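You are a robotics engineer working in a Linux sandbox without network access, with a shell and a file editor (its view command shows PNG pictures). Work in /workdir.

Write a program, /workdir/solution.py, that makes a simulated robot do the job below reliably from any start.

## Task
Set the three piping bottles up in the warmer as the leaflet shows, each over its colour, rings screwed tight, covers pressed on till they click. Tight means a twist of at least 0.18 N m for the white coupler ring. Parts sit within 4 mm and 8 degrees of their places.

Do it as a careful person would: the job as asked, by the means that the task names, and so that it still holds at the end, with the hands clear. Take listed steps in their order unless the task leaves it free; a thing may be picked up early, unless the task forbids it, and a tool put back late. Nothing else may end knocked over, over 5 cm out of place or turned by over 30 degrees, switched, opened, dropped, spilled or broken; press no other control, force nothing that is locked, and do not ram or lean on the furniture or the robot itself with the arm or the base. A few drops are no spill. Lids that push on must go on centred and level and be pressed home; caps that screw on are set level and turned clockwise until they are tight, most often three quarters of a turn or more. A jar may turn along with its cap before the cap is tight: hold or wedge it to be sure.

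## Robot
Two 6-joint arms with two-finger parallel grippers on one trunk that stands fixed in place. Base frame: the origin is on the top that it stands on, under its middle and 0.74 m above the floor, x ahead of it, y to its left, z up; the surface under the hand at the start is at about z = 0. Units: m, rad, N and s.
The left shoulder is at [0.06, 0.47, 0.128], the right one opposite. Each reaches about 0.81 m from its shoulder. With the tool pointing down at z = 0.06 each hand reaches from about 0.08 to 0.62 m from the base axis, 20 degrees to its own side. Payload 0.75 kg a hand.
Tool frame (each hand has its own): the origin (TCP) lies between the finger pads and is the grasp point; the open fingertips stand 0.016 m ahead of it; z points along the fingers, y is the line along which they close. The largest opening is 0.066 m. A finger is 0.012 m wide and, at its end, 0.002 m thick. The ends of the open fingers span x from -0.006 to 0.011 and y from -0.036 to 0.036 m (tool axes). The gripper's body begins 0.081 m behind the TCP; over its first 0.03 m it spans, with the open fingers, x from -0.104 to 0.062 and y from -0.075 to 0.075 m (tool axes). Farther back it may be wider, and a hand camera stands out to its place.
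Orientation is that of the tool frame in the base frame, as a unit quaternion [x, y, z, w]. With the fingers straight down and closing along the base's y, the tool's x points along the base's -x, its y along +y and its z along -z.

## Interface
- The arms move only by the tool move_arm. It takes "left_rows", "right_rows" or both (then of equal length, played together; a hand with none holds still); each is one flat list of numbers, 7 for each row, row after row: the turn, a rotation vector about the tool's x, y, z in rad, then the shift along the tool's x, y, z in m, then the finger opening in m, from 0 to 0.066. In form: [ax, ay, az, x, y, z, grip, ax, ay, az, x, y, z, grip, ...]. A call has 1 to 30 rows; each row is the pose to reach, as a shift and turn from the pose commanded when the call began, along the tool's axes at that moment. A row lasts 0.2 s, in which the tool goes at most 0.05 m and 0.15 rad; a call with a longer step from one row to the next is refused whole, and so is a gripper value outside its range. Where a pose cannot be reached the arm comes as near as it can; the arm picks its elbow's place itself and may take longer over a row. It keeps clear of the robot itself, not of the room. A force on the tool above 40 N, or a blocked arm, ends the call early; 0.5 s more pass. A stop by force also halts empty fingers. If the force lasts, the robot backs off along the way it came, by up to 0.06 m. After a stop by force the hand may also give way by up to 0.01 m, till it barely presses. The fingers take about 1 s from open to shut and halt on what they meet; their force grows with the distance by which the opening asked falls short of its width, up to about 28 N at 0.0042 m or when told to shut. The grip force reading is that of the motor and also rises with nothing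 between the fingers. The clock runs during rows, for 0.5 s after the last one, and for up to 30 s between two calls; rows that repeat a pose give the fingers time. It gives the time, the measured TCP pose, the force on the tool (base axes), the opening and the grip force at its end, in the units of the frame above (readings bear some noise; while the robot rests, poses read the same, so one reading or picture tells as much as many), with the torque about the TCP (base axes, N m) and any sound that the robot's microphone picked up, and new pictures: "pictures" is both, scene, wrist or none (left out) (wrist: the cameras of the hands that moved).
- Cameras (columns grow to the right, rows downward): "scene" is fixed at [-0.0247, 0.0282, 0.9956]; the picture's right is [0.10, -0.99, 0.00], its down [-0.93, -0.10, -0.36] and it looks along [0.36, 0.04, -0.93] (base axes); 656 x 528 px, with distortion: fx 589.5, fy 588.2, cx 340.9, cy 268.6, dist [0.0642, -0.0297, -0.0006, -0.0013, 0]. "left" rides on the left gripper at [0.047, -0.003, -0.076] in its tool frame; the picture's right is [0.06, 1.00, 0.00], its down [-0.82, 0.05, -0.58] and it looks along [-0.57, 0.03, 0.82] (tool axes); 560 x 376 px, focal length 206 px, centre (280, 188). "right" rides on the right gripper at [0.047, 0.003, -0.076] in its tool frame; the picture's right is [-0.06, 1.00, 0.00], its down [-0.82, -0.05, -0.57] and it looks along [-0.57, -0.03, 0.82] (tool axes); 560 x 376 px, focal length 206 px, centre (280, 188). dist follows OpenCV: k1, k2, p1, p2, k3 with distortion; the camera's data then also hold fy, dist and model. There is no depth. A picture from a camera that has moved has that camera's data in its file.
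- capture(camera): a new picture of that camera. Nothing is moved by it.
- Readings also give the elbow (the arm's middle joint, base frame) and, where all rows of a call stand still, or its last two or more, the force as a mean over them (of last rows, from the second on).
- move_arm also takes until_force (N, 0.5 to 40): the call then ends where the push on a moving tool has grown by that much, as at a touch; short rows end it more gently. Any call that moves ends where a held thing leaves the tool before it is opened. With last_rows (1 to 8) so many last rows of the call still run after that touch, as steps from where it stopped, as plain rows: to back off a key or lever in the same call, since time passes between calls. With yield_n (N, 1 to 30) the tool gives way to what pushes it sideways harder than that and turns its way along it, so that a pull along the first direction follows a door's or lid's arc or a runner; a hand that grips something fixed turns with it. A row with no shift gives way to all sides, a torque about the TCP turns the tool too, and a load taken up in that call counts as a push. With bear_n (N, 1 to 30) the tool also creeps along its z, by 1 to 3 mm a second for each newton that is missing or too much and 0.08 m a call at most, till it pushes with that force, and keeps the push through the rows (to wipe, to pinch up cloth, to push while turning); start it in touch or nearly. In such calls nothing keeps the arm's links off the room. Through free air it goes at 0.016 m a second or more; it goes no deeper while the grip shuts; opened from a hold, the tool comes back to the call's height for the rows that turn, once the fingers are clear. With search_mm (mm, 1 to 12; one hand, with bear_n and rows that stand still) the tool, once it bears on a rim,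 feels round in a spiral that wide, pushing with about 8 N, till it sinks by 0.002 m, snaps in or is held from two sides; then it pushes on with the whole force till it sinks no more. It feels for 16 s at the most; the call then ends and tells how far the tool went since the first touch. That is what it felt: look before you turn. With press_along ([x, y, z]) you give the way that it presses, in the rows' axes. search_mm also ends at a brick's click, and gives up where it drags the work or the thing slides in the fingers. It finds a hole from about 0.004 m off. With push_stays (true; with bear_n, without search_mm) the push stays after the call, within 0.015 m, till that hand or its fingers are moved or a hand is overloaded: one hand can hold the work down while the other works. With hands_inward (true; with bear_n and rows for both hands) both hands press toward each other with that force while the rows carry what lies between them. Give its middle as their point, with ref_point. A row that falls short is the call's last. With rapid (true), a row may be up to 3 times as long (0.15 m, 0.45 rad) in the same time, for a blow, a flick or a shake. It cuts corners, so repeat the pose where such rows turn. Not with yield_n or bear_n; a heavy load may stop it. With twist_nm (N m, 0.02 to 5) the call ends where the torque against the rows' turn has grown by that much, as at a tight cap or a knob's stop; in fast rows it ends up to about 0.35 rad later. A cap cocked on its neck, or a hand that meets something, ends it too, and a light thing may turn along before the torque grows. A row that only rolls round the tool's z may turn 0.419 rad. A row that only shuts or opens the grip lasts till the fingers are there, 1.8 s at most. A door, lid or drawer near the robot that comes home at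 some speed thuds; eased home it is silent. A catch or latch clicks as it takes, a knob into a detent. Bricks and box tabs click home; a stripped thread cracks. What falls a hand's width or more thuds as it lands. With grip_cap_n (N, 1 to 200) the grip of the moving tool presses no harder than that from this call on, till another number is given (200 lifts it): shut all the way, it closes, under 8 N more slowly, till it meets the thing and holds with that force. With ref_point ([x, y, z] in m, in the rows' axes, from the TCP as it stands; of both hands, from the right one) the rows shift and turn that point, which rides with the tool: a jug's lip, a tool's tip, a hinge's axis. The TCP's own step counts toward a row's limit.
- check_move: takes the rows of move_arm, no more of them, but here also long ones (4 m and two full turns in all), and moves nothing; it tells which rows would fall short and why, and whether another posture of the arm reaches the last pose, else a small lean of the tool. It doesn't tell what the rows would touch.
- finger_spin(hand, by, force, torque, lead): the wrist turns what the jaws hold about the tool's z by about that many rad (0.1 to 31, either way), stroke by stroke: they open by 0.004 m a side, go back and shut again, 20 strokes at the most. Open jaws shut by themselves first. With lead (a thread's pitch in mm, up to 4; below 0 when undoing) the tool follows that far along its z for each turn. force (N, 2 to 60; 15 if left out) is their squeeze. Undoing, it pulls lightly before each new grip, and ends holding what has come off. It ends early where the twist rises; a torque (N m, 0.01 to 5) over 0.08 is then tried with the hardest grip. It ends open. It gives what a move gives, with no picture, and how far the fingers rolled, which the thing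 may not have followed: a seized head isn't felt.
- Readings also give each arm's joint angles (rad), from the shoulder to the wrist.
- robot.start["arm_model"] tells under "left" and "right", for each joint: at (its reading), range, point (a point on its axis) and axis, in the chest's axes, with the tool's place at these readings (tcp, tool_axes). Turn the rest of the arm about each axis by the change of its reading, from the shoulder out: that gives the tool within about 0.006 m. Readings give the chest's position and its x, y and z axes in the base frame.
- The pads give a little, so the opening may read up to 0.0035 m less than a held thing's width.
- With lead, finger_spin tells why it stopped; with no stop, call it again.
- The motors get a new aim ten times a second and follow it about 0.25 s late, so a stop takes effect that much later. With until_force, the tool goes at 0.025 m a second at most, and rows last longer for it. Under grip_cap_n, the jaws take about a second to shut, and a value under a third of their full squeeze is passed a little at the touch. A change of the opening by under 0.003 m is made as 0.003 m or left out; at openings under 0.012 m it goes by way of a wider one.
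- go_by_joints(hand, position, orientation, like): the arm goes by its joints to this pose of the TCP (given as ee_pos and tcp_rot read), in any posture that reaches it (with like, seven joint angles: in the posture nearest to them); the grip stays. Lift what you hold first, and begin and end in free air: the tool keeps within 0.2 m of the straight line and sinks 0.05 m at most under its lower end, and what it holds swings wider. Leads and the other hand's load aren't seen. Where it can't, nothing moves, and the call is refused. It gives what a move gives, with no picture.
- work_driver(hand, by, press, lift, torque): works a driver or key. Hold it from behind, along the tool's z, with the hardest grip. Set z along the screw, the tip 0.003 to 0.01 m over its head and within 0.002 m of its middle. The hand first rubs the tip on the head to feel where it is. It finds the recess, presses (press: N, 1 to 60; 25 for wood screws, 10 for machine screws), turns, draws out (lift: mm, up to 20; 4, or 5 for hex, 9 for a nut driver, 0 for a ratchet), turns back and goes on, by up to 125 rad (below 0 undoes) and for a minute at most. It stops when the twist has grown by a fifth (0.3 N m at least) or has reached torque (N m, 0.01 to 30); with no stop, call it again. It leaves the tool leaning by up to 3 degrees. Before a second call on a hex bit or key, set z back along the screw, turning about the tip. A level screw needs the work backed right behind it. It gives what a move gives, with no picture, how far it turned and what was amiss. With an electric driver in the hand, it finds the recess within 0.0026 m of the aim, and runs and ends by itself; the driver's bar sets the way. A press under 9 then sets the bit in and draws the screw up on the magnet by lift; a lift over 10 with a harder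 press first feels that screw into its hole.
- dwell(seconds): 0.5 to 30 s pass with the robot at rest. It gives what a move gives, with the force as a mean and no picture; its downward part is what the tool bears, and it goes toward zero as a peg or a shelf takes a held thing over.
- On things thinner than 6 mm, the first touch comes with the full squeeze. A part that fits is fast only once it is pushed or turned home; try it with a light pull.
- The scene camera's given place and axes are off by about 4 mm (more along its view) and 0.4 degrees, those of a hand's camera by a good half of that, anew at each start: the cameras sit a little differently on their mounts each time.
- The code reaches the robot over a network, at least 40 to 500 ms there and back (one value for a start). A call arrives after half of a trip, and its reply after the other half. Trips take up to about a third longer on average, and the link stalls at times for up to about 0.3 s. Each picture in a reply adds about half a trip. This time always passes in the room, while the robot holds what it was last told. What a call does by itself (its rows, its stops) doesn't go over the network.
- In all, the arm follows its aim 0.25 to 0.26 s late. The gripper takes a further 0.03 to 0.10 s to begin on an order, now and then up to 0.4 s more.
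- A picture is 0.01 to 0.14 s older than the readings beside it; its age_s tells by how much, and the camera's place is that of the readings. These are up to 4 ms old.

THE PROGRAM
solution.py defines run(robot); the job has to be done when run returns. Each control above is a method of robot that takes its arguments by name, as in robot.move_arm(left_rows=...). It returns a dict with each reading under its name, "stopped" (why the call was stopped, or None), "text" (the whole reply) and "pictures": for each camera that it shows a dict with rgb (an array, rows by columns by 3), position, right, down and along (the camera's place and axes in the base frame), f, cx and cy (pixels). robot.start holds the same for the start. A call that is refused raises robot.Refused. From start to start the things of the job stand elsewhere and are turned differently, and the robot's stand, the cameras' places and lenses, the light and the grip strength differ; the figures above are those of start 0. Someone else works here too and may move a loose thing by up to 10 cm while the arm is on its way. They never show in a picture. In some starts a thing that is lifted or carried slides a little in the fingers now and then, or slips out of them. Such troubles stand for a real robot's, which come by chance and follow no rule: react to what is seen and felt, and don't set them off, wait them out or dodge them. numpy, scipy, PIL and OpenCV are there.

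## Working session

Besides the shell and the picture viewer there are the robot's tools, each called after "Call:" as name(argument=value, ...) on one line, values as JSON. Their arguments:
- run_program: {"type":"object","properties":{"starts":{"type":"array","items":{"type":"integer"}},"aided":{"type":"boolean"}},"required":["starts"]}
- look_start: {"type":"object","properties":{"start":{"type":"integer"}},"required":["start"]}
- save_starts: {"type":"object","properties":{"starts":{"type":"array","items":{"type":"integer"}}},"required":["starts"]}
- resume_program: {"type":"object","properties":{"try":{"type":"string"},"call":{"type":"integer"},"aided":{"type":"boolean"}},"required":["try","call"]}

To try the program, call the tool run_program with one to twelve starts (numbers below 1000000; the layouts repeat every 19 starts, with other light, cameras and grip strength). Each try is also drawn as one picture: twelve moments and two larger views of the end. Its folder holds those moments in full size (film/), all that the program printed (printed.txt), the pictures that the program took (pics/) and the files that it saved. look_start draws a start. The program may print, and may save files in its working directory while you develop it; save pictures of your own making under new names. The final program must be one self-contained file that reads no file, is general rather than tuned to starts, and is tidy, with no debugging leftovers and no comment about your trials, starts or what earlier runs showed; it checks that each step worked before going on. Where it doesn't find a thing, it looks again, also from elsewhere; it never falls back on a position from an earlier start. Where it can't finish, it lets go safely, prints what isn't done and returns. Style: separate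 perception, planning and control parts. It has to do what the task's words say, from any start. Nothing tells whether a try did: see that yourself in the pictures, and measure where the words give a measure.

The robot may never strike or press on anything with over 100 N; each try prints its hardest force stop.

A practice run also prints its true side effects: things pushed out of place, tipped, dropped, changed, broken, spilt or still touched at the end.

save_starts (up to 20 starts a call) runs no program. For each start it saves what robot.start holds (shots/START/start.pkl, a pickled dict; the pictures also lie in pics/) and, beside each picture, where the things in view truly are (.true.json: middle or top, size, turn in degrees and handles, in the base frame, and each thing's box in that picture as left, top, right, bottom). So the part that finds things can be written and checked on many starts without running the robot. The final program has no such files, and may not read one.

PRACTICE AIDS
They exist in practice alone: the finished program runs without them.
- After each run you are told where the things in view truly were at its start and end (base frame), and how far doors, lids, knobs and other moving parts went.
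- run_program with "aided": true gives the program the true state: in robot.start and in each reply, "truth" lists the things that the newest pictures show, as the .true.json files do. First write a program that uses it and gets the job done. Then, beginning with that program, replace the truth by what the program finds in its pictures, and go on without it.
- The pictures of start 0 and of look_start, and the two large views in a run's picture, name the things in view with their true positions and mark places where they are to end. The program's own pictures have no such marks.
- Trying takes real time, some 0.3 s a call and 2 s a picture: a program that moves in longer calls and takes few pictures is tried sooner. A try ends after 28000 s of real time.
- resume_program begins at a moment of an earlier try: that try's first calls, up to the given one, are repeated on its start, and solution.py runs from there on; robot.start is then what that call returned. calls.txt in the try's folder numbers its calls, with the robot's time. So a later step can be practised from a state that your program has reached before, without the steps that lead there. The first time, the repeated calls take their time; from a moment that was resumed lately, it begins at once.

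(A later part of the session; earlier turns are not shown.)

```bash
cd /workdir && cat src/50_finding.py src/55_search.py src/58_workplace.py
```

```text
# ----------------------------------------------------------------------------
# Perception: measuring a thing that is about where it is expected
# ----------------------------------------------------------------------------
def occluders(picture, thing, things):
    """The shapes that may stand between the camera and a thing."""
    sight = np.linspace(thing.centre, picture.pose.p, 40)
    return [(other.shape, other.pose) for other in things if other is not thing
            and other.shape.distance(other.pose.inverse(sight)).min() < thing.shape.radius + 0.02]


def measure(picture, thing, things, search, spin=0.1):
    """Fits a thing that may lie `search` metres from its pose, on the same level."""
    others, centre = occluders(picture, thing, things), thing.centre
    pixel, scale = picture.project(centre), picture.scale(centre)
    shift = best_shift(picture, thing.contour, thing.pose, max(3.0, search * scale), others)[0]
    offset = picture.at_height(pixel + shift, centre[2]) - centre
    return fit_shape(picture, thing.contour, thing.pose.shifted(offset), (0.004, 0.004, 0.0015, 0.008, 0.008, spin),
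                     reach=min(8.0, 3.0 + 0.0015 * scale), others=others, pivot=centre + offset)


def register(picture, shape, pose, pivot, radius, slack, others=()):
    """Fits a shape that may show up to `radius` metres beside its pose, across the line of sight."""
    pixel, scale = picture.project(pivot), picture.scale(pivot)
    shift = best_shift(picture, shape, pose, max(3.0, radius * scale), others)[0]
    offset = unit(picture.ray(pixel + shift)) - unit(picture.ray(pixel))
    offset *= length(pivot - picture.pose.p)
    return fit_shape(picture, shape, pose.shifted(offset), slack, reach=min(8.0, 3.0 + 0.0015 * scale),
                     others=others, pivot=pivot + offset)


class Track:
    """The middle of a resting thing, from the sight lines of pictures taken on the way to it."""

    def __init__(self, middle):
        self.information = np.diag(np.array([0.02, 0.02, 0.0025]) ** -2)
        self.middle = middle

    def add(self, camera, seen):
        along = np.outer(*[unit(seen - camera)] * 2)
        weight = (np.eye(3) - along) / 0.0004 ** 2 + along / (0.025 * length(seen - camera)) ** 2
        self.information = np.linalg.inv(np.linalg.inv(self.information) + np.eye(3) * 0.0004 ** 2) + weight
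        self.middle = self.middle + np.linalg.solve(self.information, weight @ (seen - self.middle))


def measure_held(picture, shape, tool, hold, pad, slide, swing=0.002, swings=(0.0,)):
    """Fits a part between the fingers, where it can slide along the pads and swing between them."""
    guess, pivot = tool @ hold, tool(pad)
    fits = [fit_shape(picture, shape, guess, (slide, 0.0004, slide, 0.001, swing, 0.001), reach=3 + slide * 2500,
                      pivot=pivot, axes=tool.R, start=guess.turned(tool.R[:, 1] * angle, pivot)) for angle in swings]
    return max(fits, key=lambda fit: fit.score)


# ----------------------------------------------------------------------------
# Perception: searching the table for things
# ----------------------------------------------------------------------------
COLOURS = ("orange", "green", "purple")
CELL = 0.003
TABLE = np.stack(np.meshgrid(np.arange(-0.09, 0.84, CELL), np.arange(-0.66, 0.66, CELL), [0.0],
                             indexing="ij"), -1)[:, :, 0]
# A material is a band in each of the three tones, counted from the wood's: out, in, in, out.
WHATEVER, PLAIN = (-9, -8, 8, 9), (-0.25, -0.15, 0.09, 0.19)
GREY, WOODEN = (0.10, 0.28, 8, 9), (-0.35, -0.23, 0.13, 0.25)
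MATERIALS = {"wood": ((-0.6, -0.4, 8, 9), WOODEN, PLAIN),
             "hole": ((-9, -8, -0.35, -0.12), WOODEN, PLAIN),
             "white": ((0.0, 0.3, 8, 9), GREY, PLAIN),
             "paper": ((-0.25, 0.0, 8, 9), GREY, PLAIN),
             "steel": ((-0.7, -0.35, 8, 9), GREY, PLAIN),
             "black": ((-9, -8, -0.36, -0.12), GREY, PLAIN),
             "orange": (WHATEVER, (-9, -8, -0.5, -0.28), WHATEVER),
             "green": (WHATEVER, WHATEVER, (0.12, 0.24, 8, 9)),
             "purple": (WHATEVER, WHATEVER, (-9, -8, -0.29, -0.17))}


def made_of(picture, materials):
    """How much each pixel looks like a material, or like any of several, from 0 to 1."""
    return np.max([np.prod([np.interp(tone, band, (0, 1, 1, 0))
                            for tone, band in zip(picture.against_wood, MATERIALS[name])], axis=0, dtype=np.float32)
                   for name in materials.split()], axis=0)


def disc(radius):
    return lambda x, y: np.hypot(x, y) - radius


def slab(half_x, half_y, shift=0.0):
    return lambda x, y: np.maximum(np.abs(x) - half_x, np.abs(y - shift) - half_y)


@dataclass(frozen=True)
class Look:
    """How a kind of thing shows from above at some level: a patch of material and a margin without it."""
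    shape: object
    material: str
    level: float
    patch: object
    margin: object
    yaws: tuple = (0.0,)
    finest: float = 380.0
    gain: float = 1.0

    def kernel(self, yaw):
        half = int((self.shape.radius + 0.04) / CELL)
        x, y = (np.indices((2 * half + 1,) * 2) - half) * CELL
        x, y = x * np.cos(yaw) + y * np.sin(yaw), y * np.cos(yaw) - x * np.sin(yaw)
        patch = self.patch(x, y) < 0
        margin = (self.margin(x, y) < 0) & (self.patch(x, y) > 0.004)
        return (patch / patch.sum() - margin / margin.sum()).astype(np.float32)


HALF_TURN = tuple(np.radians(np.arange(-180, 0, 7.5)))
LOOKS = {
    "leaflet": Look(LEAFLET, "paper", 0.0, slab(0.21, 0.009, -0.0875), slab(0.245, 0.018, -0.0965),
                    tuple(np.radians(np.arange(-132, -47, 3))), 200.0),
    "warmer": Look(WARMER, "black steel orange green purple", 0.035, slab(0.12, 0.042), slab(0.145, 0.067),
                   HALF_TURN, 200.0),
    "block": Look(BLOCK, "hole", 0.014, lambda x, y: disc(0.008)(np.minimum(np.abs(x), np.abs(np.abs(x) - 0.05)), y),
                  slab(0.075, 0.02), HALF_TURN),
    "bottle": Look(BOTTLE, "", 0.04, disc(0.02), disc(0.055), finest=250.0, gain=1.6),
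    "ring": Look(RING, "white", 0.012, disc(0.018), disc(0.034)),
    "cover": Look(COVER, "black", 0.01, disc(0.011), disc(0.028)),
    "tip": Look(TIP, "steel", 0.008, disc(0.011), disc(0.028)),
}


def resting_poses(kind, place, yaw=0.0, rests=1, step=20):
    """The poses of a thing at a place, in the first so many of its ways to rest."""
    poses = []
    for tilt in RESTS.get(kind, (0,))[:rests]:
        yaws = range(0, 360, step) if tilt % 180 else range(0, 90, step // 2) if kind == "bottle" else None
        poses += [resting(LOOKS[kind].shape, place, turn, np.radians(tilt))
                  for turn in (np.radians(yaws) if yaws else [yaw])]
    return poses


def unobstructed(picture, things):
    """Which pixels show neither the fingers nor a known thing."""
    covered = picture.hidden.copy()
    for thing in things:
        covered |= picture.silhouette(thing.pose(thing.shape.hull), int(0.003 * picture.scale(thing.centre)))
    return covered == 0


def spots(picture, look, material, free, floor, count, within=None):
    """The places and yaws at which the free part of a picture best matches a look, with the match."""
    points = TABLE + Z * (floor + look.level)
    pixels = picture.project(points)
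    shown = picture.shows(pixels) & (picture.scale(points) > look.finest)
    view = picture.sample(pixels, made_of(picture, material) * free)
    view = np.where(shown, view, 0.25).astype(np.float32)
    matches = np.array([cv2.filter2D(view, -1, look.kernel(yaw)) for yaw in look.yaws])
    best, found = matches.max(0) * look.gain, []
    if within:
        best *= distance_to(TABLE + Z * floor / 2, [within]) < 0
    for _ in range(count):
        i, j = np.unravel_index(best.argmax(), best.shape)
        if best[i, j] < 0.3:
            break
        found.append((TABLE[i, j] + Z * floor, look.yaws[matches[:, i, j].argmax()], min(1.0, best[i, j])))
        cv2.circle(best, (int(j), int(i)), int((look.shape.radius + 0.012) / CELL), 0, -1)
    return found


def likeness(picture, thing):
    """The share of a thing's silhouette that is of its material."""
    inside = (picture.silhouette(thing.pose(thing.shape.hull)) > 0) & (picture.hidden == 0)
    values = made_of(picture, thing.colour or LOOKS[thing.kind].material)[inside]
    return values.mean() if len(values) > 10 else 0.0


def examine(picture, kind, colour, place, yaw, things):
    """Fits a thing, resting as it usually does, to what a picture shows at a place."""
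    spin = 0.001 if kind in ("ring", "tip") else 0.15
    options = [Thing(kind, LOOKS[kind].shape, pose, colour) for pose in resting_poses(kind, place, yaw)]
    others, radius = occluders(picture, options[0], things), max(3.0, 0.008 * picture.scale(place))
    options.sort(key=lambda thing: -best_shift(picture, thing.shape, thing.pose, radius, others)[1])
    fit = max((measure(picture, thing, things, 0.01, spin) for thing in options[:3]), key=lambda fit: fit.score)
    return Thing(kind, LOOKS[kind].shape, fit.pose, colour), fit.score


@dataclass
class Find:
    thing: Thing
    quality: float
    picture: Picture


def search(pictures, kind, things, count=1, colour="", tolerance=0.026):
    """Up to `count` things of a kind, besides those known, that the pictures agree on; best first."""
    look, finds = LOOKS[kind], []
    free = {picture: unobstructed(picture, things) for picture in pictures}
    for picture in pictures:
        for place, yaw, match in spots(picture, look, colour or look.material, free[picture], 0.0, count + 2):
            if distance_to(place[None] + Z * look.level, things)[0] > 0.004:
                thing, score = examine(picture, kind, colour, place, yaw, things)
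                finds.append(Find(thing, match * score, picture))
    finds = sorted((find for find in finds if find.quality > 0.2),
                   key=lambda find: -find.quality ** 2 * find.picture.scale(find.thing.centre))
    ranked = []
    while finds:
        thing = finds[0].thing
        alike = [length(find.thing.centre - thing.centre) < tolerance for find in finds]
        hits = {find.picture: find.quality for find in list(itertools.compress(finds, alike))[::-1]}
        finds = [find for find, same in zip(finds, alike) if not same]
        misses = sum(in_plain_view(picture, free[picture], thing) for picture in pictures if picture not in hits)
        support = sum(quality - 0.15 for quality in hits.values()) - 0.12 * misses
        thing.debug = (round(support, 2), len(hits), misses, round(max(hits.values()), 2))  #dev
        if support > 0.15 and max(hits.values()) > 0.33:
            ranked.append((support, thing))
    return [thing for _, thing in sorted(ranked, key=lambda pair: -pair[0])[:count]]


def in_plain_view(picture, free, thing):
    pixels = picture.project(thing.pose(thing.shape.hull))
    if not picture.shows(pixels).all() or picture.scale(thing.centre) < 1.1 * LOOKS[thing.kind].finest:
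        return False
    return bool(free[tuple(pixels.round().astype(int).T[::-1])].all())


def traces(picture, kind, colour, things):
    """The places, on the table or on top of a thing, with some of a part's material that nothing accounts for."""
    look, material = LOOKS[kind], colour or LOOKS[kind].material
    found = [(place, match) for place, _, match in spots(picture, look, material, unobstructed(picture, things), 0.0, 5)
             if distance_to(place[None] + Z * 0.01, things)[0] > 0.002]
    for stand in things:
        if stand.kind in ("warmer", "block"):
            others = [thing for thing in things if thing is not stand]
            free = unobstructed(picture, others)
            found += [(place, 0.6 * match) for place, _, match
                      in spots(picture, look, material, free, stand.shape.height, 3, within=stand)]
    return found


def novelty(before, now, point):
    """How much two pictures of the scene camera differ around a point: 0 to 1."""
    pixels = now.project(point + np.array(list(itertools.product(np.linspace(-0.009, 0.009, 5), repeat=3))))[None]
    change = np.linalg.norm(tones(now.sample(pixels)) - tones(before.sample(pixels)), axis=-1)
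    return min(1.0, change.mean() / 0.2)


def suspects(pictures, overview, kind, colour, things):
    """The places where a lost part may lie, each with its weight; the first picture is the scene camera's."""
    marks = [mark for picture in pictures for mark in traces(picture, kind, colour, things)]
    marks, weighed = sorted(marks, key=lambda mark: -mark[1]), []
    while marks:
        alike = [length(place - marks[0][0]) < 0.006 + LOOKS[kind].shape.radius * 1.5 for place, _ in marks]
        places, matches = zip(*itertools.compress(marks, alike))
        marks = [mark for mark, same in zip(marks, alike) if not same]
        place = np.average(places, axis=0, weights=np.square(matches))
        weighed.append((place, length(matches) * (0.4 + novelty(overview, pictures[0], place + Z * 0.008))))
    return weighed


def identify(pictures, part, things):
    """A part as near pictures from several sides show it, in whichever rest, about its place; or None."""
    shape, place, middle = plain(part.shape), part.base, Z * part.shape.height / 2
    screens, radius = [occluders(picture, part, things) for picture in pictures], max(0.02, 1.2 * part.shape.radius)
    guesses = []
    for picture, others in zip(pictures, screens):
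        options = [(*best_shift(picture, shape, pose, radius * picture.scale(place), others), pose)
                   for pose in resting_poses(part.kind, place, rests=3)]
        for shift, _, pose in sorted(options, key=lambda option: -option[1])[:4]:
            centre = picture.at_height(picture.project(pose(middle)) + shift, pose(middle)[2])
            guesses.append(fit_shape(picture, shape, pose.shifted(centre - pose(middle)),
                                     (0.004, 0.004, 0.001, 0.008, 0.008, 0.15), 5, others, centre).pose)
    if part.kind in ("ring", "cover"):
        guesses += [pose.turned(pose.R[:, 1] * np.pi, pose(middle)) for pose in guesses]
    best, best_score = None, 0.48
    for pose in guesses:
        thing = Thing(part.kind, part.shape, pose, part.colour)
        fits = [register(picture, shape, pose, thing.centre, 0.003, (0.002, 0.002, 0.002, 0.01, 0.01, 0.05), others)
                for picture, others in zip(pictures, screens)]
        score = np.average([fit.score for fit in fits], weights=np.sqrt([fit.count + 1e-6 for fit in fits]))
        if (score > best_score and distance_to(thing.centre[None], things)[0] > 0.002
                and np.mean([likeness(picture, thing) for picture in pictures]) > 0.28):
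            best, best_score = thing, score
    trace("   identified", best and (best.name, best.centre * 1e3, np.degrees(np.arccos(best.pose.R[2, 2]))), round(best_score, 2))  #dev
    return best


def bare(picture, thing):
    """Whether a picture shows nothing but wood where a thing should be."""
    hull, scale = thing.pose(thing.shape.hull), picture.scale(thing.centre)
    if scale < LOOKS[thing.kind].finest or not picture.shows(picture.project(hull)).all():
        return False
    other = 1 - made_of(picture, "wood")[picture.silhouette(hull, int(0.005 * scale)) > 0]
    return other.sum() < 0.2 * picture.silhouette(hull).sum()


def read_labels(pictures, warmer, things):
    """The warmer's pose with its labels on the -y side and their colours along x; None if unclear."""
    label = np.array([(x, -WARMER.half[1], z) for x in np.linspace(-0.018, 0.018, 9) for z in np.linspace(0.02, 0.04, 6)])
    readings = []
    for pose in (warmer.pose, warmer.pose.turned(Z * np.pi)):
        seen = np.zeros((3, len(COLOURS)))
        for picture, slot in itertools.product(pictures, range(3)):
            points = pose(label + X * (slot - 1) * WARMER.pitch)
            pixels = picture.project(points)
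            facing = -unit(picture.pose.p - points.mean(0)) @ pose.R[:, 1]
            if facing > 0.15 and picture.shows(pixels).all():
                free = unobstructed(picture, [thing for thing in things if thing.kind == "bottle"])
                shares = np.array([picture.sample(pixels, made_of(picture, colour) * free).mean()
                                   for colour in COLOURS])
                seen[slot] += facing * picture.scale(points[0]) / 500 * shares
        for order in itertools.permutations(range(3)):
            readings.append((np.sqrt(seen[range(3), order]).sum(), pose, [COLOURS[k] for k in order]))
    readings.sort(key=lambda reading: -reading[0])
    read_labels.debug = [round(r[0], 2) for r in readings[:3]]  #dev
    return readings[0][1:] if readings[0][0] > readings[1][0] + 0.4 else None


# ----------------------------------------------------------------------------
# Perception: what is known of the workplace
# ----------------------------------------------------------------------------
STEPS = ("bottle", "tip", "ring", "cover")
SEATS = {"bottle": 0.014, "tip": 0.0995, "ring": 0.0995, "cover": 0.121}
RING_HOME, THREAD_PITCH = 0.0935, 0.003
# The arms keep out of the table's far corners, where kitchenware stands that the cameras hardly see.
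FAR_CORNER, REACH = np.array([0.63, 0.66]), 0.72


class Setback(Exception):
    """A step did not work out; it may be tried again."""


class Stopped(Setback):
    """A move ended early."""


class Displaced(Setback):
    """The warmer seems to have been moved."""


class Workplace:
    """Where things are, and what stands in each socket of the warmer, from the bottle up."""

    def __init__(self, arms):
        self.shoulders = np.array([arm.shoulder[:2] for arm in arms.values()])
        self.things = [Thing("fixture", CAMERA_POST, UNMOVED)]
        for x, y in self.shoulders:
            self.things += [Thing("fixture", ARM_FOOT, upright(x, y)),
                            Thing("fixture", CORNER_WARE, upright(*FAR_CORNER * (1, np.sign(y))))]
        self.stacks = [[], [], []]
        self.colours = self.overview = None
        self.searched, self.wood_allowed = [], 0.075

    def of(self, *kinds):
        return [thing for thing in self.things if thing.kind in kinds]

    @property
    def warmer(self):
        return self.of("warmer")[0]

    @property
    def seated(self):
        return [part for stack in self.stacks for part in stack]

    def loose(self, *kinds):
        return [part for part in self.of(*(kinds or STEPS)) if part not in self.seated]

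    def without(self, *things):
        return [thing for thing in self.things if thing not in things]

    def seat(self, kind, slot):
        """The pose in which a part rests when it has been set down in its place."""
        if kind == "bottle":
            return self.warmer.pose @ upright((slot - 1) * WARMER.pitch, 0, SEATS[kind])
        return upright(*self.stacks[slot][0].pose.p[:2], SEATS[kind])

    def missing(self, kind):
        """The colours, blank for parts that have none, of the parts of a kind that are not accounted for."""
        if kind == "bottle":
            return [colour for colour in COLOURS if all(bottle.colour != colour for bottle in self.of(kind))]
        return [""] * (len(self.stacks) - len(self.of(kind)))

    def find(self, pictures, kind, colour="", count=1, tolerance=0.026):
        """Searches for so many more things of a kind; tells whether all were found."""
        found = search(pictures, kind, self.things, count, colour, tolerance)
        self.things += found
        trace_found(kind, found, count)  #dev
        return len(found) == count

    def suspects(self, pictures, kind, colour):
        """Guesses of a lost part within reach, best first; places searched in vain count for less."""
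        def worth(place, weight):
            return weight * 0.4 ** sum(length(place - other) < 0.03 for other in self.searched)

        places = sorted(suspects(pictures, self.overview, kind, colour, self.things), key=lambda pair: -worth(*pair))
        trace("   suspects", kind, *[((p * 1e3).round(), round(float(worth(p, w)), 2)) for p, w in places[:5]])  #dev
        return [Thing(kind, LOOKS[kind].shape, resting_poses(kind, place)[0], colour) for place, _ in places
                if np.linalg.norm(self.shoulders - place[:2], axis=1).min() < REACH]

    def warmer_has_left(self, scene):
        """Whether the scene camera shows the bare top where the warmer should be."""
        core = self.warmer.pose(box_corners(WARMER.centre, WARMER.half - 0.006))
        return made_of(scene, "wood")[scene.silhouette(core) > 0].mean() > self.wood_allowed

    def follow_warmer(self, pictures):
        """Takes note of where the warmer is now; what stands in it goes along."""
        was = self.warmer.pose
        found = search(pictures, "warmer", self.of("fixture", "leaflet"), tolerance=0.05)
        if not found or length(found[0].pose.p - was.p) > 0.2:
            raise Displaced("the warmer was not found again")
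        now = upright(*found[0].pose.p[:2], 0, was.yaw + wrap(found[0].pose.yaw - was.yaw, np.pi))
        shift, turn = was.gap_to(now)
        trace("   warmer off by", shift * 1e3, turn)  #dev
        if shift < 0.006 and turn < 0.04:
            self.wood_allowed += 0.03
            return
        for thing in [self.warmer, *self.seated]:
            thing.pose = now @ was.inverse @ thing.pose

    def watch(self, pictures, busy=None):
        """Finds again the loose parts, but for the one `busy`, that have left their places."""
        gone = [part for part in self.loose() if part is not busy and any(
            bare(picture, part) and (picture.side or not bare(self.overview, part)) for picture in pictures)]
        if gone: trace("   GONE", [(part.name, part.centre * 1e3) for part in gone])  #dev
        self.things = self.without(*gone)
        for part in gone:
            self.find(pictures, part.kind, part.colour)

    def bearings(self, picture, focus, radius, held=(), unsure=None):
        """The shift and level turn of a camera that the warmer and its parts call for, or None."""
        frame, sure = self.warmer.pose, [part for part in self.seated if part is not unsure]
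        whole = Assembly([(thing.shape, thing.pose) for thing in [self.warmer, *sure]], frame)
        others = occluders(picture, self.warmer, self.loose("bottle")) + list(held)
        others += [(unsure.shape, unsure.pose)] if unsure else []
        fit = register(picture, whole, frame, focus, radius, [0.004] * 3 + [0.012] * 3, others)
        trace_fit("assembly", fit, frame, focus)  #dev
        if fit.score > 0.45 and fit.count > 25:
            seen = fit.pose(frame.inverse(focus))
            return UNMOVED.turned(-Z * rotation_vector(fit.pose.R @ frame.R.T)[2], seen).shifted(focus - seen)

    def centre_stack(self, picture, slot, held=()):
        """Measures where the top of a stack is, since a bottle has some play in its socket."""
        stack = self.stacks[slot]
        frame, neck = stack[0].pose, stack[0].pose(Z * NECK.height)
        top = Assembly([(NECK, frame)] + [(part.shape, part.pose) for part in stack[1:]], frame)
        others = [(part.shape, part.pose) for part in self.seated if part not in stack[1:]] + list(held)
        fit = register(picture, top, frame, neck, 0.002, (0.0015, 0.0015, 0.0004, 0.005, 0.005, 0.001), others)
        trace_fit("stack", fit, frame, neck)  #dev
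        if fit.score > 0.45 and fit.count > 25:
            for part in stack:
                part.pose = part.pose.shifted((fit.pose(Z * NECK.height) - neck) * (1, 1, 0))

    def in_place(self, picture, part):
        """Whether a part in the warmer shows where it belongs, rather than tilted, raised or not at all."""
        shape = plain(part.shape)
        others = [(thing.shape, thing.pose) for thing in [self.warmer, *self.seated] if thing is not part]
        snug = register(picture, shape, part.pose, part.centre, 0.002, (0.001, 0.001, 0.0006, 0.015, 0.015, 0.02), others)
        free = register(picture, shape, part.pose, part.centre, 0.008, (0.002, 0.002, 0.004, 0.1, 0.1, 0.05), others)
        trace_fit("snug " + part.name, snug, part.pose, part.centre); trace_fit("free " + part.name, free, part.pose, part.centre)  #dev
        shift, turn = part.pose.gap_to(free.pose)
        return snug.score > 0.45 and (free.score < snug.score + 0.1 or (shift < 0.004 and turn < 0.1))

    def undone(self):
        """What is still to do, in words."""
        names, items = self.colours or ("first", "second", "third"), []
        for name, stack in zip(names, self.stacks):
            items += [f"the {part.kind} at the {name} place is {part.state}" for part in stack if part.state != FAST]
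            items += [f"the {kind} at the {name} place is not set" for kind in STEPS[len(stack):]]
        return items
```

```bash
cd /workdir && cat src/60_planning.py
```

```text
# ----------------------------------------------------------------------------
# Planning: clearance, grasps and routes
# ----------------------------------------------------------------------------
@dataclass(frozen=True)
class Grip:
    """How a kind of part is held: where along its axis, by which point of the pads, how wide it is there."""
    height: float
    pad: tuple
    width: float
    opening: float


GRIPS = {"bottle": Grip(0.058, (0.001, 0, 0.010), 0.040, 0.064),
         "tip": Grip(0.0165, (0.003, 0, 0.0125), 0.018, 0.040),
         "ring": Grip(0.008, (0.003, 0, 0.0135), 0.037, 0.056),
         "cover": Grip(0.015, (0.003, 0, 0.0125), 0.020, 0.040)}
FINGERTIP = np.array([0.003, 0.0, 0.018])
LEANS = np.radians([0, 12, -12, 24, -24, 35, -35, 45, -45, 55, -55, 65, -65, 78, -78, 90, -90,
                    102, -102, 115, -115, 125, -125, 135, -135, 145, -145, 160, -160, 180])
STAND_OFF = 0.055
OPEN = 0.066
CAMERA_PLACE, CLEAR_SIGHT = np.array([0.047, 0.0, -0.076]), unit([-0.25, 0.0, 0.95])
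SCANT, TIGHT, ROOMY = 0.005, 0.010, 0.030
SURVEY_PLACES = ((0.26, 0.18, 0.0, -0.4), (0.38, 0.30, 1.0, -0.3), (0.34, 0.26, 1.57, -0.45))
SURVEY_CHANGES = ((0.0, 0.0, 0.0), (-0.04, -0.06, -0.5), (0.02, 0.1, 0.5), (-0.02, 0.04, -1.0))


def hold_for(kind, lean):
    """A part's pose in the tool frame, when the fingers lean that much from its axis."""
    axes = tool_axes(0, lean).T
    return Pose(axes, GRIPS[kind].pad - axes[:, 2] * GRIPS[kind].height)


def spun(kind, pose):
    """The poses that a part's symmetry makes alike and that keep the jaws level."""
    count = 2 if not plumb(pose) else 4 if kind == "bottle" else 24
    return [Pose(pose.R @ rotation(Z * 2 * np.pi * k / count), pose.p) for k in range(count)]


def room(arm, q, gap, things, load=None):
    """The clearance of an arm; `load` gives the points of what it holds, in the tool frame."""
    elbow, wrist, tool = arm.links(q)
    fingers = tool(finger_skin(round(gap, 3)))
    if load is not None:
        fingers = np.vstack([fingers, tool(load)])
    body = tool(GRIPPER_BODY)
    forearm = np.vstack([np.linspace(wrist, tool(-Z * 0.14), 3), np.linspace(wrist, elbow, 8)[1:5]])
    distances = distance_to(np.vstack([fingers, body, forearm]), things)
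    return min(distances[:len(fingers)].min() + 0.006, distances[len(fingers):-len(forearm)].min(),
               distances[-len(forearm):].min() - 0.04, body[:, 2].min() + 0.002)


@dataclass
class Stance:
    """A tool pose to work at, with the arm's angles there and at the stand-off above it."""
    tool: Pose
    gap: float
    q: np.ndarray
    above: np.ndarray
    cost: float


def strain(arm, q):
    """A cost for postures near the end of the reach, of a joint's range, or of a straight wrist."""
    span = length(arm.links(q)[1] - arm.shoulder)
    return (max(0, span - 0.575) / 0.025 + max(0, 0.26 - span) / 0.05 + 0.04 * q[5] ** 2
            + 3 * max(0, abs(q[5]) - 2.5) + 0.15 * q[3] ** 2 + 3 * max(0, 0.55 - q[4]) + 4 * max(0, q[4] - 1.95))


def crowding(clear):
    return 2.5 * max(0, 1 - (clear - TIGHT) / (ROOMY - TIGHT)) ** 2


def best_stance(arm, tools, gap, things, least=TIGHT):
    """The least awkward of some tool poses that the arm reaches with more than the `least` room."""
    options = []
    for tool in tools:
        q, above = arm.solve(tool), arm.solve(tool.shifted(Z * STAND_OFF))
        if q is not None and above is not None and np.abs(above - q).max() < 0.7:
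            cost = strain(arm, above) + 0.8 * np.arccos(np.clip(-tool.R[2, 2], -1, 1)) ** 2
            options.append(Stance(tool, gap, q, above, cost))
    best = None
    for option in sorted(options, key=lambda stance: stance.cost):
        if best and best.cost <= option.cost:
            break
        clear = min(room(arm, q, gap, things) for q in (option.q, (option.q + option.above) / 2, option.above))
        option.cost += crowding(clear)
        if clear > least and (best is None or option.cost < best.cost):
            best = option
    return best


def stance_for(arm, kind, pose, hold, gap, things):
    tools = [place @ hold.inverse for place in spun(kind, pose)]
    return best_stance(arm, [tool for tool in tools if tool.R[2, 2] < -0.35], gap, things)


def stances(arms, kind, pose, things):
    """For each arm and lean, the best stance at a part in some pose."""
    options = {(side, lean): stance_for(arm, kind, pose, hold_for(kind, lean), GRIPS[kind].opening, things)
               for (side, arm), lean in itertools.product(arms.items(), LEANS)}
    return {key: stance for key, stance in options.items() if stance}


@dataclass
class Transfer:
    """One arm's plan to take a part and to set it down: in a slot of the warmer, or else on the table."""
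    part: Thing
    side: str
    hold: Pose
    take: Stance
    goal: Pose
    slot: int
    cost: float


def cheapest(takes, gives):
    """The arm and lean that suit two sets of stances best, and the cost."""
    costs = {key: takes[key].cost + gives[key].cost for key in takes if key in gives}
    return min(costs.items(), key=lambda item: item[1], default=(None, 100.0))


def free_places(part, things, count):
    """Places on the table between the arms with much room around them."""
    places = TABLE[::7, ::7].reshape(-1, 3)
    places = places[(np.abs(places[:, 0] - 0.27) < 0.17) & (np.abs(places[:, 1]) < 0.3)]
    clear = np.minimum(*(distance_to(places + Z * z, [t for t in things if t is not part]) for z in (0.007, 0.04)))
    worth = np.minimum(clear, 0.06) - 0.04 * np.linalg.norm(places - (0.26, 0, 0), axis=1)
    chosen = []
    for _ in range(count):
        chosen.append(places[worth.argmax()])
        worth[np.linalg.norm(places - chosen[-1], axis=1) < 0.09] = -1
    return chosen


def plan_set_down(arm, part, hold, things):
    """A free place on the table and a pose there in which a part can be left as it is held."""
    others, options = [thing for thing in things if thing is not part], []
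    for spot in free_places(part, things, 5):
        for pose in resting_poses(part.kind, spot, rests=3):
            stance = stance_for(arm, part.kind, pose, hold, GRIPS[part.kind].opening, others)
            if stance:
                options.append((stance.cost + 3 * (not Thing(part.kind, part.shape, pose).usual), pose))
    return min(options, key=lambda option: option[0], default=(0, None))[1]


def plan_transfer(arms, workplace, kind, slots, failed=()):
    """The next transfer for one of some slots, unlike those that `failed`.

    A part that lies awkwardly goes to a better place on the table first.
    """
    parts = workplace.loose(kind)
    takes = {part: stances(arms, kind, part.pose, workplace.without(part)) for part in parts}
    for part, plan in itertools.product(parts, failed):
        for stance in takes[part].values():
            shift, turn = stance.tool.gap_to(plan.take.tool)
            stance.cost += 0.7 * (shift < 0.03 and turn < 0.3)
    gives = {slot: stances(arms, kind, workplace.seat(kind, slot), workplace.without(*workplace.stacks[slot]))
             for slot in slots}
    ways = {(part, slot): cheapest(takes[part], gives[slot]) for part in parts for slot in slots
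            if part.colour in ("", workplace.colours[slot])}
    count = min(len(parts), len(slots))
    matchings = [list(zip(some, order)) for some in itertools.combinations(parts, count)
                 for order in itertools.permutations(slots, count)]
    pairs = min((pairs for pairs in matchings if all(pair in ways for pair in pairs)),
                key=lambda pairs: sum(ways[pair][1] for pair in pairs))
    part, slot = min(pairs, key=lambda pair: ways[pair][1])
    (key, cost), goal, place = ways[part, slot], workplace.seat(kind, slot), slot
    detour = 0.9
    if cost > detour + (1.2 if kind == "cover" else 0.4):
        for spot in free_places(part, workplace.things, 3):
            for pose in resting_poses(kind, spot, rests=1 + (kind == "cover" or cost > 3), step=40):
                there = stances(arms, kind, pose, workplace.without(part))
                first, first_cost = cheapest(takes[part], there)
                total = first_cost + min(cheapest(there, gives[slot])[1], 20 - 5 * pose.R[2, 2]) + detour
                if total < cost:
                    key, cost, goal, place = first, total, pose, None
    return key and Transfer(part, key[0], hold_for(kind, key[1]), takes[part][key], goal, place, cost)


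def plan_drag(arms, part, things):
    """For a part that lies against something: an arm, a stance to pinch it any way round, a shift that frees it."""
    hull, options = part.pose(part.shape.hull), []
    if distance_to(hull, things).min() > ROOMY:
        return None
    shift = max((heading(angle) * 0.04 for angle in np.radians(np.arange(0, 360, 15))),
                key=lambda shift: sum(distance_to(hull + share * shift, things).min() for share in (0.2, 0.6, 1.0)))
    pinch = part.centre + shift * 0.08
    for yaw, pitch in itertools.product(np.radians(np.arange(0, 360, 15)), np.linspace(-0.9, 0.9, 7)):
        axes = tool_axes(yaw, pitch)
        across = (hull - pinch) @ axes[:, 1]
        tool = Pose(axes, pinch + axes @ (Y * (across.max() + across.min()) / 2 - GRIPS["ring"].pad))
        for side, arm in arms.items():
            if np.ptp(across) + 0.01 < OPEN and arm.solve(tool.shifted(shift)) is not None:
                stance = best_stance(arm, [tool], np.ptp(across) + 0.01, things, SCANT)
                options += [(side, stance, shift)] if stance else []
    return min(options, key=lambda option: option[1].cost, default=None)


@dataclass
class Stroke:
    """How a hand turns a ring: its first pose in the ring's frame, and how far it can turn from there."""
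    side: str
    grasp: Pose
    span: float
    cost: float


def plan_stroke(arms, ring, things):
    """The longest easy stroke, clockwise, with the fingers as upright as the reach allows."""
    step, best = np.radians(10), None
    for (side, arm), lean in itertools.product(arms.items(), np.radians([0, 8, 16, 24, 32, 42, -12, -24])):
        tools = [hold_for("ring", lean).inverse.turned(-Z * step * k, np.zeros(3)) for k in range(36)]
        postures = [arm.solve(ring.pose @ tool, spare=0.008) for tool in tools]
        clear = [-1 if q is None else room(arm, q, GRIPS["ring"].opening, things) for q in postures]
        for first in range(36):
            if clear[first] < TIGHT or arm.solve((ring.pose @ tools[first]).shifted(Z * 0.04)) is None:
                continue
            worst = 0
            for count in range(1, 17):
                last, here = (first + count - 1) % 36, (first + count) % 36
                if clear[here] < TIGHT or np.abs(postures[here] - postures[last]).max() > 0.45:
                    break
                worst = max(worst, *(0.3 * strain(arm, postures[k]) + crowding(clear[k]) for k in (last, here)))
                cost = 2.0 / (count * step) + 3 * lean ** 2 + worst
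                if count > 2 and (best is None or cost < best.cost):
                    best = Stroke(side, tools[first], count * step, cost)
    return best


def plan_press(arms, cover, things):
    """The arm and stance with which the shut fingertips best press on a cover."""
    options = []
    for (side, arm), lean in itertools.product(arms.items(), np.radians([0, 8, 16, 24, 35, -12, -24])):
        axes = tool_axes(0, lean).T
        stance = stance_for(arm, "cover", cover.pose, Pose(axes, FINGERTIP - axes[:, 2] * COVER.height), 0.0, things)
        options += [(side, stance)] if stance else []
    return min(options, key=lambda option: option[1].cost, default=None)


def raised(arm, q, height, radius=1.0):
    """The posture with the tool at least that high, drawn toward the shoulder as far as needed."""
    tool = arm.pose(q)
    out = heading(q[0])
    reach = (tool.p - arm.shoulder) @ out
    for pull in np.arange(max(0, reach - radius), 0.4, 0.02):
        lifted = arm.solve(tool.shifted(Z * max(0, height - tool.p[2]) - out * pull), spare=0.01)
        if lifted is not None and np.abs(lifted - q)[3:].max() < 1.2:
            return lifted
    return q - [0, max(0, height - tool.p[2]) / max(reach, 0.25), 0, 0, 0, 0]


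def sweep(arm, start, end):
    """About how far the tool, or a corner of it, goes between two postures."""
    poses = [arm.pose(q) for q in np.linspace(start, end, 5)]
    return np.sum([a.gap_to(b) for a, b in zip(poses, poses[1:])], axis=0)


def routes(arm, start, end):
    """Ways between two postures, the plain ones first and then some over a point picked by chance."""
    yield [start, end]
    for height in (0.14, 0.18, 0.22, 0.26, 0.31):
        first, last = raised(arm, start, height), raised(arm, end, height)
        yield [start, first, last, end]
        for radius in (0.33, 0.26, 0.2) if height > 0.2 else ():
            yield [start, first, raised(arm, first, height, radius), raised(arm, last, height, radius), last, end]
    chance = np.random.default_rng(0)
    for height, spread in itertools.product((0.18, 0.24, 0.3), np.linspace(0.1, 0.4, 30)):
        first, last = raised(arm, start, height), raised(arm, end, height)
        via = first + (last - first) * chance.uniform(0.2, 0.8, 6) + spread * chance.normal(size=6)
        via = arm.solve(arm.pose(via), spare=0.01)
        if via is not None and via[4] > 0.4:
            yield [start, first, via, last, end]


def plan_route(arm, start, end, gap, things, load=None):
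    """Postures that lead from one to another: clear of what is known, and over anything bottle high."""
    def lowest(tool):
        return tool(load if load is not None else [FINGERTIP])[:, 2].min()

    def spare_at(q):
        tool = arm.pose(q)
        wanted = min(ROOMY, *(clear - 0.004 + 0.12 * length(tool.p - pose.p) for pose, clear in ends))
        height = min(0.11, *(lowest(pose) - 0.015 + 0.6 * length((tool.p - pose.p)[:2]) for pose, _ in ends))
        return min(room(arm, q, gap, things, load) - wanted, (lowest(tool) - height) / 3)

    ends = [(arm.pose(q), room(arm, q, gap, things, load)) for q in (start, end)]
    best, best_spare = None, -0.015
    for route in routes(arm, start, end):
        spare = np.inf
        for q in itertools.chain.from_iterable(
                np.linspace(a, b, 2 + int(sweep(arm, a, b) @ (50, 5)))[1:] for a, b in zip(route, route[1:])):
            spare = min(spare, spare_at(q))
            if spare <= best_spare:
                break
        else:
            best, best_spare = route[1:], spare
        if best_spare > -0.002:
            break
    return best


def parked(arm):
    """A posture to the arm's own side, out of the scene camera's view of the work."""
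    swing = 1.2 * np.sign(arm.shoulder[1])
    return arm.solve(Pose(tool_axes(swing), arm.shoulder * (1, 1, 0) + heading(swing) * 0.28 + Z * 0.28))


def survey_postures(arm, number):
    """Postures, high over everything, from which the hand's camera sees its half of the table.

    Each `number` gives other ones.
    """
    side, (ahead, aside, turn) = np.sign(arm.shoulder[1]), SURVEY_CHANGES[number % len(SURVEY_CHANGES)]
    postures = [arm.solve(Pose(tool_axes(-(inward + turn) * side, pitch),
                               np.array([x + ahead, (y + aside) * side, 0.29])))
                for x, y, inward, pitch in SURVEY_PLACES]
    return [q for q in postures if q is not None]


def views_of(arm, point, distances, things, lowest):
    """Postures from which the hand's camera has a point in the part of its picture that is clear."""
    views = []
    for yaw, pitch, roll, distance in itertools.product(
            np.radians(np.arange(0, 360, 30)), (-0.35, 0.0, 0.4, 0.8), (-0.3, 0.0, 0.3), distances):
        axes = tool_axes(yaw, pitch, roll)
        place = point - axes @ (CAMERA_PLACE + CLEAR_SIGHT * distance)
        q = arm.solve(Pose(axes, place), spare=0.01) if place[2] > lowest else None
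        if (q is not None and abs(q[3]) < 1.6 and q[4] > 0.3 and abs(q[5]) < 2.7
                and room(arm, q, OPEN, things) > 0.04):
            views.append((q, distance))
    return views


def close_views(arms, part, things):
    """The arm that sees a part best from near, and up to three postures to see it from."""
    near, plans = 0.16 + 2 * part.shape.radius, []
    others, point = [thing for thing in things if thing is not part], part.centre
    for side, arm in arms.items():
        options, chosen, worth = [], [], 0.0
        for q, _ in views_of(arm, point, (near, near + 0.07), things, 0.08):
            sight = arm.pose(q)(CAMERA_PLACE) - point
            if distance_to(point + np.linspace(0.1, 1, 12)[:, None] * sight, others).min() > 0.008:
                options.append((q, unit(sight), 0.1 * strain(arm, q) + 4 * (length(sight) - near)))
        while options and len(chosen) < 3:
            gains = [min([length(sight - other) for _, other in chosen] or [sight[2]]) - cost
                     for _, sight, cost in options]
            chosen.append(options.pop(int(np.argmax(gains)))[:2])
            worth += 1 + max(gains)
        plans.append((worth, side, [q for q, _ in chosen]))
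    return max(plans, key=lambda plan: plan[0])[1:]


def tour(start, postures):
    """The postures in an order that keeps the ways between them short."""
    left, order = list(postures), []
    while left:
        left.sort(key=lambda q: -np.abs(q - start).max())
        start = left.pop()
        order.append(start)
    return order


def calibration_views(calibration, side, things, count):
    """The views of the warmer that tell most about an arm's offsets."""
    options = []
    for q, distance in views_of(calibration.arms[side], calibration.warmer(WARMER.centre),
                                (0.2, 0.27, 0.36, 0.46), things, 0.15):
        noise = np.array([0.0005] * 3 + [0.003] * 3) * (distance / 0.2) ** 1.5
        jacobian = calibration.jacobian(side, q) / noise[:, None]
        options.append((q, jacobian.T @ jacobian))
    information, chosen = calibration.information, []
    for _ in range(min(count, len(options))):
        best = int(np.argmax([np.linalg.slogdet(information + gain)[1] for _, gain in options]))
        q, gain = options.pop(best)
        information = information + gain
        chosen.append(q)
    return chosen
```

```bash
cd /workdir && cat src/70_control.py src/90_job.py
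```

```text
# ----------------------------------------------------------------------------
# Control: one hand
# ----------------------------------------------------------------------------
class Hand:
    """Moves an arm along paths of joint angles, making up for its offsets and its friction."""

    def __init__(self, robot, side, calibration):
        self.robot, self.side, self.calibration = robot, side, calibration
        self.arm = calibration.arms[side]
        self.opening, self.sounds = OPEN, []
        self.bias = UNMOVED
        self.part = self.hold = None
        self.read(robot.start)
        self.command = self.reading

    def read(self, reply):
        self.reply = reply
        self.reading = self.arm.angles(reply[self.side + "_joint angles"])
        self.gap = reply[self.side + "_finger_gap"]
        self.force = np.array(reply[self.side + "_contact_force"], float)
        self.torque = np.array(reply[self.side + "_ft_torque"], float)
        self.shot = reply["pictures"].get(self.side)
        if reply.get("heard"):
            self.sounds.append(str(reply["heard"]))

    @property
    def q(self):
        return self.reading + self.calibration.offsets(self.side)

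    @property
    def pose(self):
        """The tool's pose, with the correction that the camera gave at this place."""
        return self.bias @ self.arm.pose(self.q)

    @property
    def load(self):
        """The shape and pose of what is held, as a list of one or none."""
        return [(self.part.shape, self.pose @ self.hold)] if self.part else []

    @property
    def clicked(self):
        return any("snap" in sound or "click" in sound for sound in self.sounds)

    def picture(self):
        """What the hand's camera shows now, with the fingers masked."""
        if self.shot is None:
            self.shot = self.robot.capture(camera=self.side)["pictures"][self.side]
            record(shot=pack({self.side: self.shot}))  #dev
        picture = Picture(self.shot, self.side, self.reading, self.gap)
        picture.pose = self.pose @ self.calibration.mount(self.side)
        for hull in Fingers(self.gap).hulls():
            picture.hidden |= picture.silhouette(self.pose(hull), grow=3)
        return picture

    def friction_lag(self, q):
        """How far each joint trails its command; the shoulder's friction grows with its load."""
        elbow, wrist, tool = self.arm.links(q)
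        lever = np.array([elbow, wrist, tool(-Z * 0.11)]) - self.arm.shoulder
        load = abs(lever @ heading(q[0]) @ (1.0, 0.5, 1.0))
        return np.array([0.0016, 0.0038 + 0.0107 * load, 0.0072, 0.0022, 0.0032, 0.0024])

    def send(self, commands, look=None, **options):
        """Plays joint commands as rows, in as many calls as they need."""
        longest, steps = 2.7 if options.get("rapid") else 0.9, []
        for start, end in zip([self.command, *commands], commands):
            shift, turn = self.arm.pose(start).gap_to(self.arm.pose(end))
            steps += list(np.linspace(start, end, 2 + int(max(shift / 0.05, turn / 0.15) / longest))[1:])
        for first in range(0, len(steps), 30):
            chunk = steps[first:first + 30]
            origin = self.arm.pose(self.command).inverse
            rows = []
            for command in chunk:
                row = origin @ self.arm.pose(command)
                rows += [float(value) for value in (*rotation_vector(row.R), *row.p, self.opening)]
            if look and first + 30 >= len(steps):
                options["pictures"] = look
            self.previous = self.command, self.reading, chunk  #dev
            self.read(self.robot.move_arm(**{self.side + "_rows": rows}, **options))
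            self.command = self.reading if self.reply["stopped"] else chunk[-1]
            trace_call(self, options)  #dev
            if self.reply["stopped"]:
                break

    def follow(self, path, touching=False, **options):
        """Goes along true joint angles. If `touching`, a push that builds up stays on record."""
        most = self.friction_lag(self.q)
        way, before, commands = np.clip((self.command - self.reading) / most, -1, 1), self.q, []
        for q in path:
            way = np.where(np.abs(q - before) > 0.0008, np.sign(q - before), way)
            commands.append(q - self.calibration.offsets(self.side) + way * self.friction_lag(q))
            before = q
        self.send(commands, **options)
        if not touching and not self.reply["stopped"]:
            trust = 1.0 if options.get("rapid") else 0.6
            self.command = self.command + trust * (self.reading + way * self.friction_lag(self.q) - self.command)

    def travel(self, route, pace=1.0, look=None):
        """Goes through some postures, easing from each to the next."""
        path, start, self.bias = [], self.q, UNMOVED
        for end in route:
            shift, turn = sweep(self.arm, start, end)
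            if shift > 0.003 or turn > 0.02:
                count = int(np.ceil(max(shift / 0.055, turn / 0.24) / pace)) + 1
                shares = np.arange(1, count + 1) / count
                path += [start + (end - start) * share for share in shares ** 2 * (3 - 2 * shares)]
                start = end
        self.follow(path + [route[-1]], rapid=True, look=look)
        self.check()

    def check(self):
        if self.reply["stopped"]:
            raise Stopped(f"the {self.side} arm was stopped: {self.reply['stopped']}")

    def through(self, poses):
        """The joint path through some tool poses."""
        path = [self.arm.solve(self.bias.inverse @ pose, spare=0.001) for pose in poses]
        if any(q is None for q in path) or np.abs(np.diff([self.q, *path], axis=0)).max() > 0.8:
            raise Setback(f"the {self.side} arm cannot reach there")
        return path

    def glide(self, pose, step=0.015, **options):
        """Goes straight to a pose, by `step` a row."""
        start = self.pose
        shift, turn = start.gap_to(pose)
        count = max(1, int(np.ceil(max(shift / step, turn / 0.08))))
        path = self.through([start.toward(pose, (k + 1) / count) for k in range(count)])
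        self.follow(path + path[-1:], **options)
        self.check()

    def descend(self, pose, step=0.006, **options):
        """Comes over a pose at once and then straight down to it, by `step` a row."""
        height = (self.pose.p - pose.p)[2]
        heights = np.linspace(height, 0, 3 + int(abs(height) / step))[1:]
        self.follow(self.through([pose.shifted(Z * rest) for rest in (*heights, 0)]), **options)
        self.check()

    def rise(self, height, look=None):
        """Lifts the tool straight up, or as far up as it can go."""
        for share in (1.0, 0.75, 0.5, 0.25):
            target = self.pose.shifted(Z * height * share)
            if self.arm.solve(self.bias.inverse @ target, spare=0.002) is not None:
                return self.glide(target, look=look)

    def grip(self, opening, force=200, look=None):
        """Moves the fingers, once the arm has stopped pushing toward its last aim."""
        most = self.friction_lag(self.q)
        self.send([self.reading + 0.4 * np.clip(self.command - self.reading, -most, most)])
        self.opening = opening
        self.send([self.command], look=look, grip_cap_n=force)


# ----------------------------------------------------------------------------
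# The job
# ----------------------------------------------------------------------------
PATIENCE = 16


class Job(Skills):
    """Surveys the table and then works through the leaflet's steps in their order."""

    def __init__(self, robot):
        super().__init__(robot)
        self.looks = itertools.count()
        self.failed, self.setback = [], None

    def look_from(self, hand, postures):
        hand.opening, pictures = 0.0 if hand.part else OPEN, []
        for q in postures:
            self.go(hand, q, look="wrist")
            pictures.append(hand.picture())
        return pictures

    def look_around(self):
        """Pictures of the whole table, from the scene camera and, from new places, from both hands."""
        pictures, number = [], next(self.looks)
        for hand in self.hands.values():
            pictures += self.look_from(hand, survey_postures(hand.arm, number))
        self.park(hand)
        return [self.scene_picture()] + pictures

    def calibrate_cameras(self):
        for hand in self.hands.values():
            self.calibration.see_fingers(hand.picture())
            hand.grip(0.04, look="wrist")
            self.calibration.see_fingers(hand.picture())
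        self.calibration.solve()

    def calibrate_arms(self, pictures):
        """Looks at the warmer from many sides; the pictures are added to those given."""
        calibration, workplace = self.calibration, self.workplace
        for hand in self.hands.values():
            for q in tour(hand.q, calibration_views(calibration, hand.side, workplace.things, 6)):
                self.go(hand, q, look="wrist")
                pictures.append(hand.picture())
                calibration.see_warmer(pictures[-1], workplace.of("bottle"), 25)
                calibration.solve()
        self.park(hand)
        before, now = calibration.place(pictures[0]), self.scene_picture()
        trace("   sightings", [calibration.count(side) for side in SIDES], "corners", [round(float(novelty(before, now, corner)), 2) for corner in calibration.warmer(WARMER.hull[1::2])])  #dev
        if max(novelty(before, now, corner) for corner in calibration.warmer(WARMER.hull[1::2])) > 0.6:
            raise Setback("the warmer was moved while it was being measured")
        if min(calibration.count(side) for side in SIDES) < 2:
            raise Setback("the warmer was not seen well enough")
        calibration.align_scene(now, workplace.of("bottle"))

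    def survey(self):
        self.workplace = workplace = Workplace(self.arms)
        calibration = self.calibration
        calibration.sightings.clear()
        self.calibrate_cameras()
        pictures = self.look_around()
        for kind in ("leaflet", "warmer"):
            if not workplace.find(pictures, kind, tolerance=0.05):
                raise Setback(f"the {kind} was not found")
        calibration.warmer = workplace.warmer.pose
        for picture in pictures[1:]:
            calibration.see_warmer(picture, [], 35)
        calibration.solve()
        pictures = [calibration.place(picture) for picture in pictures]
        for colour in COLOURS:
            workplace.find(pictures, "bottle", colour, tolerance=0.04)
        self.calibrate_arms(pictures)
        pictures = [calibration.place(picture) for picture in pictures]
        workplace.warmer.pose, workplace.overview = calibration.warmer, pictures[0]
        workplace.things = workplace.without(*workplace.of("leaflet", "bottle"))
        workplace.find(pictures, "leaflet", tolerance=0.05)
        for colour in COLOURS:
            workplace.find(pictures, "bottle", colour)
        for kind in ("ring", "cover", "tip"):
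            workplace.find(pictures, kind, count=3)
        workplace.find(pictures, "block")
        labels = read_labels(pictures, workplace.warmer, workplace.things)
        if labels is None:
            raise Setback("the warmer's colours could not be read")
        workplace.warmer.pose, workplace.colours = labels

    def inspect(self, guess):
        """Looks from near at a place where a part may lie; tells whether it is there."""
        workplace = self.workplace
        workplace.searched.append(guess.base)
        workplace.things = workplace.without(guess) + [guess]
        try:
            side, views = close_views(self.arms, guess, workplace.things)
            pictures = self.look_from(self.hands[side], tour(self.hands[side].q, views))
        finally:
            workplace.things.remove(guess)
        part = identify(pictures, guess, workplace.things)
        if part:
            workplace.things.append(part)
            workplace.searched.pop()
        workplace.watch(pictures, part)
        return part is not None

    def retrieve(self, kind, colour):
        """Looks all over the table for a part that is missing, and then from near at the likeliest places."""
        pictures = self.look_around()
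        self.workplace.watch(pictures)
        if not any(self.inspect(guess) for guess in self.workplace.suspects(pictures, kind, colour)[:3]):
            raise Setback(f"a {kind} was not found")

    def free(self, part):
        """Draws a part that no hand can take away from what it lies against, and looks at it anew."""
        plan = plan_drag(self.arms, part, self.workplace.without(part))
        if plan:
            trace("PLAN drag", part.name, part.centre * 1e3, plan[0], plan[2] * 1e3)  #dev
            self.drag(part, *plan)
        self.inspect(part)
        if plan is None:
            raise Setback(f"no way was found to bring the {part.name} to its place")

    def bring(self, kind, slots):
        for colour in self.workplace.missing(kind):
            return self.retrieve(kind, colour)
        plan = plan_transfer(self.arms, self.workplace, kind, slots, self.failed)
        if plan is None:
            return self.free(self.workplace.loose(kind)[0])
        trace("PLAN", plan.part.name, plan.part.centre * 1e3, plan.side, "slot", plan.slot, "cost %.1f" % plan.cost, "lean %.0f" % np.degrees(np.arcsin(-plan.take.tool.R[2, 0])))  #dev
        hand = self.hands[plan.side]
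        self.failed.append(plan)
        if not self.take(plan):
            return
        if plan.slot is None:
            self.put_on_table(hand, plan.goal)
        else:
            self.put_in(hand, plan.slot)
        self.failed.clear()

    def advance(self):
        """Does the next thing that is open."""
        if self.workplace.colours is None:
            return self.survey()
        stacks = self.workplace.stacks
        for slot, stack in enumerate(stacks):
            if stack and stack[-1].state == DOUBTFUL:
                return self.set_again(slot)
            if stack and stack[-1].state == SET:
                return self.screw(slot) if stack[-1].kind == "ring" else self.press(slot)
        level = min(len(stack) for stack in stacks)
        self.bring(STEPS[level], [slot for slot, stack in enumerate(stacks) if len(stack) == level])

    def clear_hands(self):
        """Gets the hands up and off the work; those that hold nothing are opened."""
        for hand in self.hands.values():
            part = hand.part
            if part and not self.still_holds(hand):
                self.workplace.things.remove(part)
            if not hand.part and hand.gap < 0.05:
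                hand.grip(min(OPEN, hand.gap + 0.016))
            if hand.pose.p[2] < 0.2:
                hand.rise(max(STAND_OFF, 0.17 - hand.pose.p[2]))

    def recover(self, setback):
        """Gets the hands clear and empty after a setback; what is put down is then looked at anew."""
        self.clear_hands()
        if isinstance(setback, Displaced):
            self.workplace.follow_warmer(self.look_around())
        for hand in self.hands.values():
            part = hand.part
            if part:
                goal = plan_set_down(hand.arm, part, hand.hold, self.workplace.things)
                if goal is None:
                    raise Setback(f"there is no place to leave the {part.name}")
                self.put_on_table(hand, goal)
                self.inspect(part)

    def attempt(self, step):
        """Runs a step, after recovering from the setback of the one before; tells whether it went well."""
        try:
            if self.setback:
                self.recover(self.setback)
            self.setback = None
            step()
        except (Setback, self.robot.Refused) as setback:
            print(f"Setback: {setback}"[:200])
            trace("SETBACK", setback)  #dev
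            self.setback = setback
        return self.setback is None

    def work(self):
        """Advances till all is done, or till many attempts in a row have brought nothing."""
        least, stalled = np.inf, 0
        while stalled < PATIENCE and self.workplace.undone():
            if max(h.reply["clock"] for h in self.hands.values()) > LIMIT[0]: break  #dev
            self.attempt(self.advance)
            left = len(self.workplace.undone())
            least, stalled = min(least, left), 0 if left < least else stalled + 1

    def finish(self):
        """Leaves the hands empty and out of the way, and tells how things stand."""
        for _ in range(4):
            if self.attempt(lambda: [self.park(hand) for hand in self.hands.values()]):
                break
        undone = self.workplace.undone()
        print("Not done: " + "; ".join(undone) if undone else "All three bottles are set up.")


def run(robot):
    job = Job(robot)
    begin(job)  #dev
    job.work()
    job.finish()
    trace("END", len(job.workplace.undone()), "cpu", time.process_time(), "rss", __import__("resource").getrusage(0).ru_maxrss // 1024)  #dev
```

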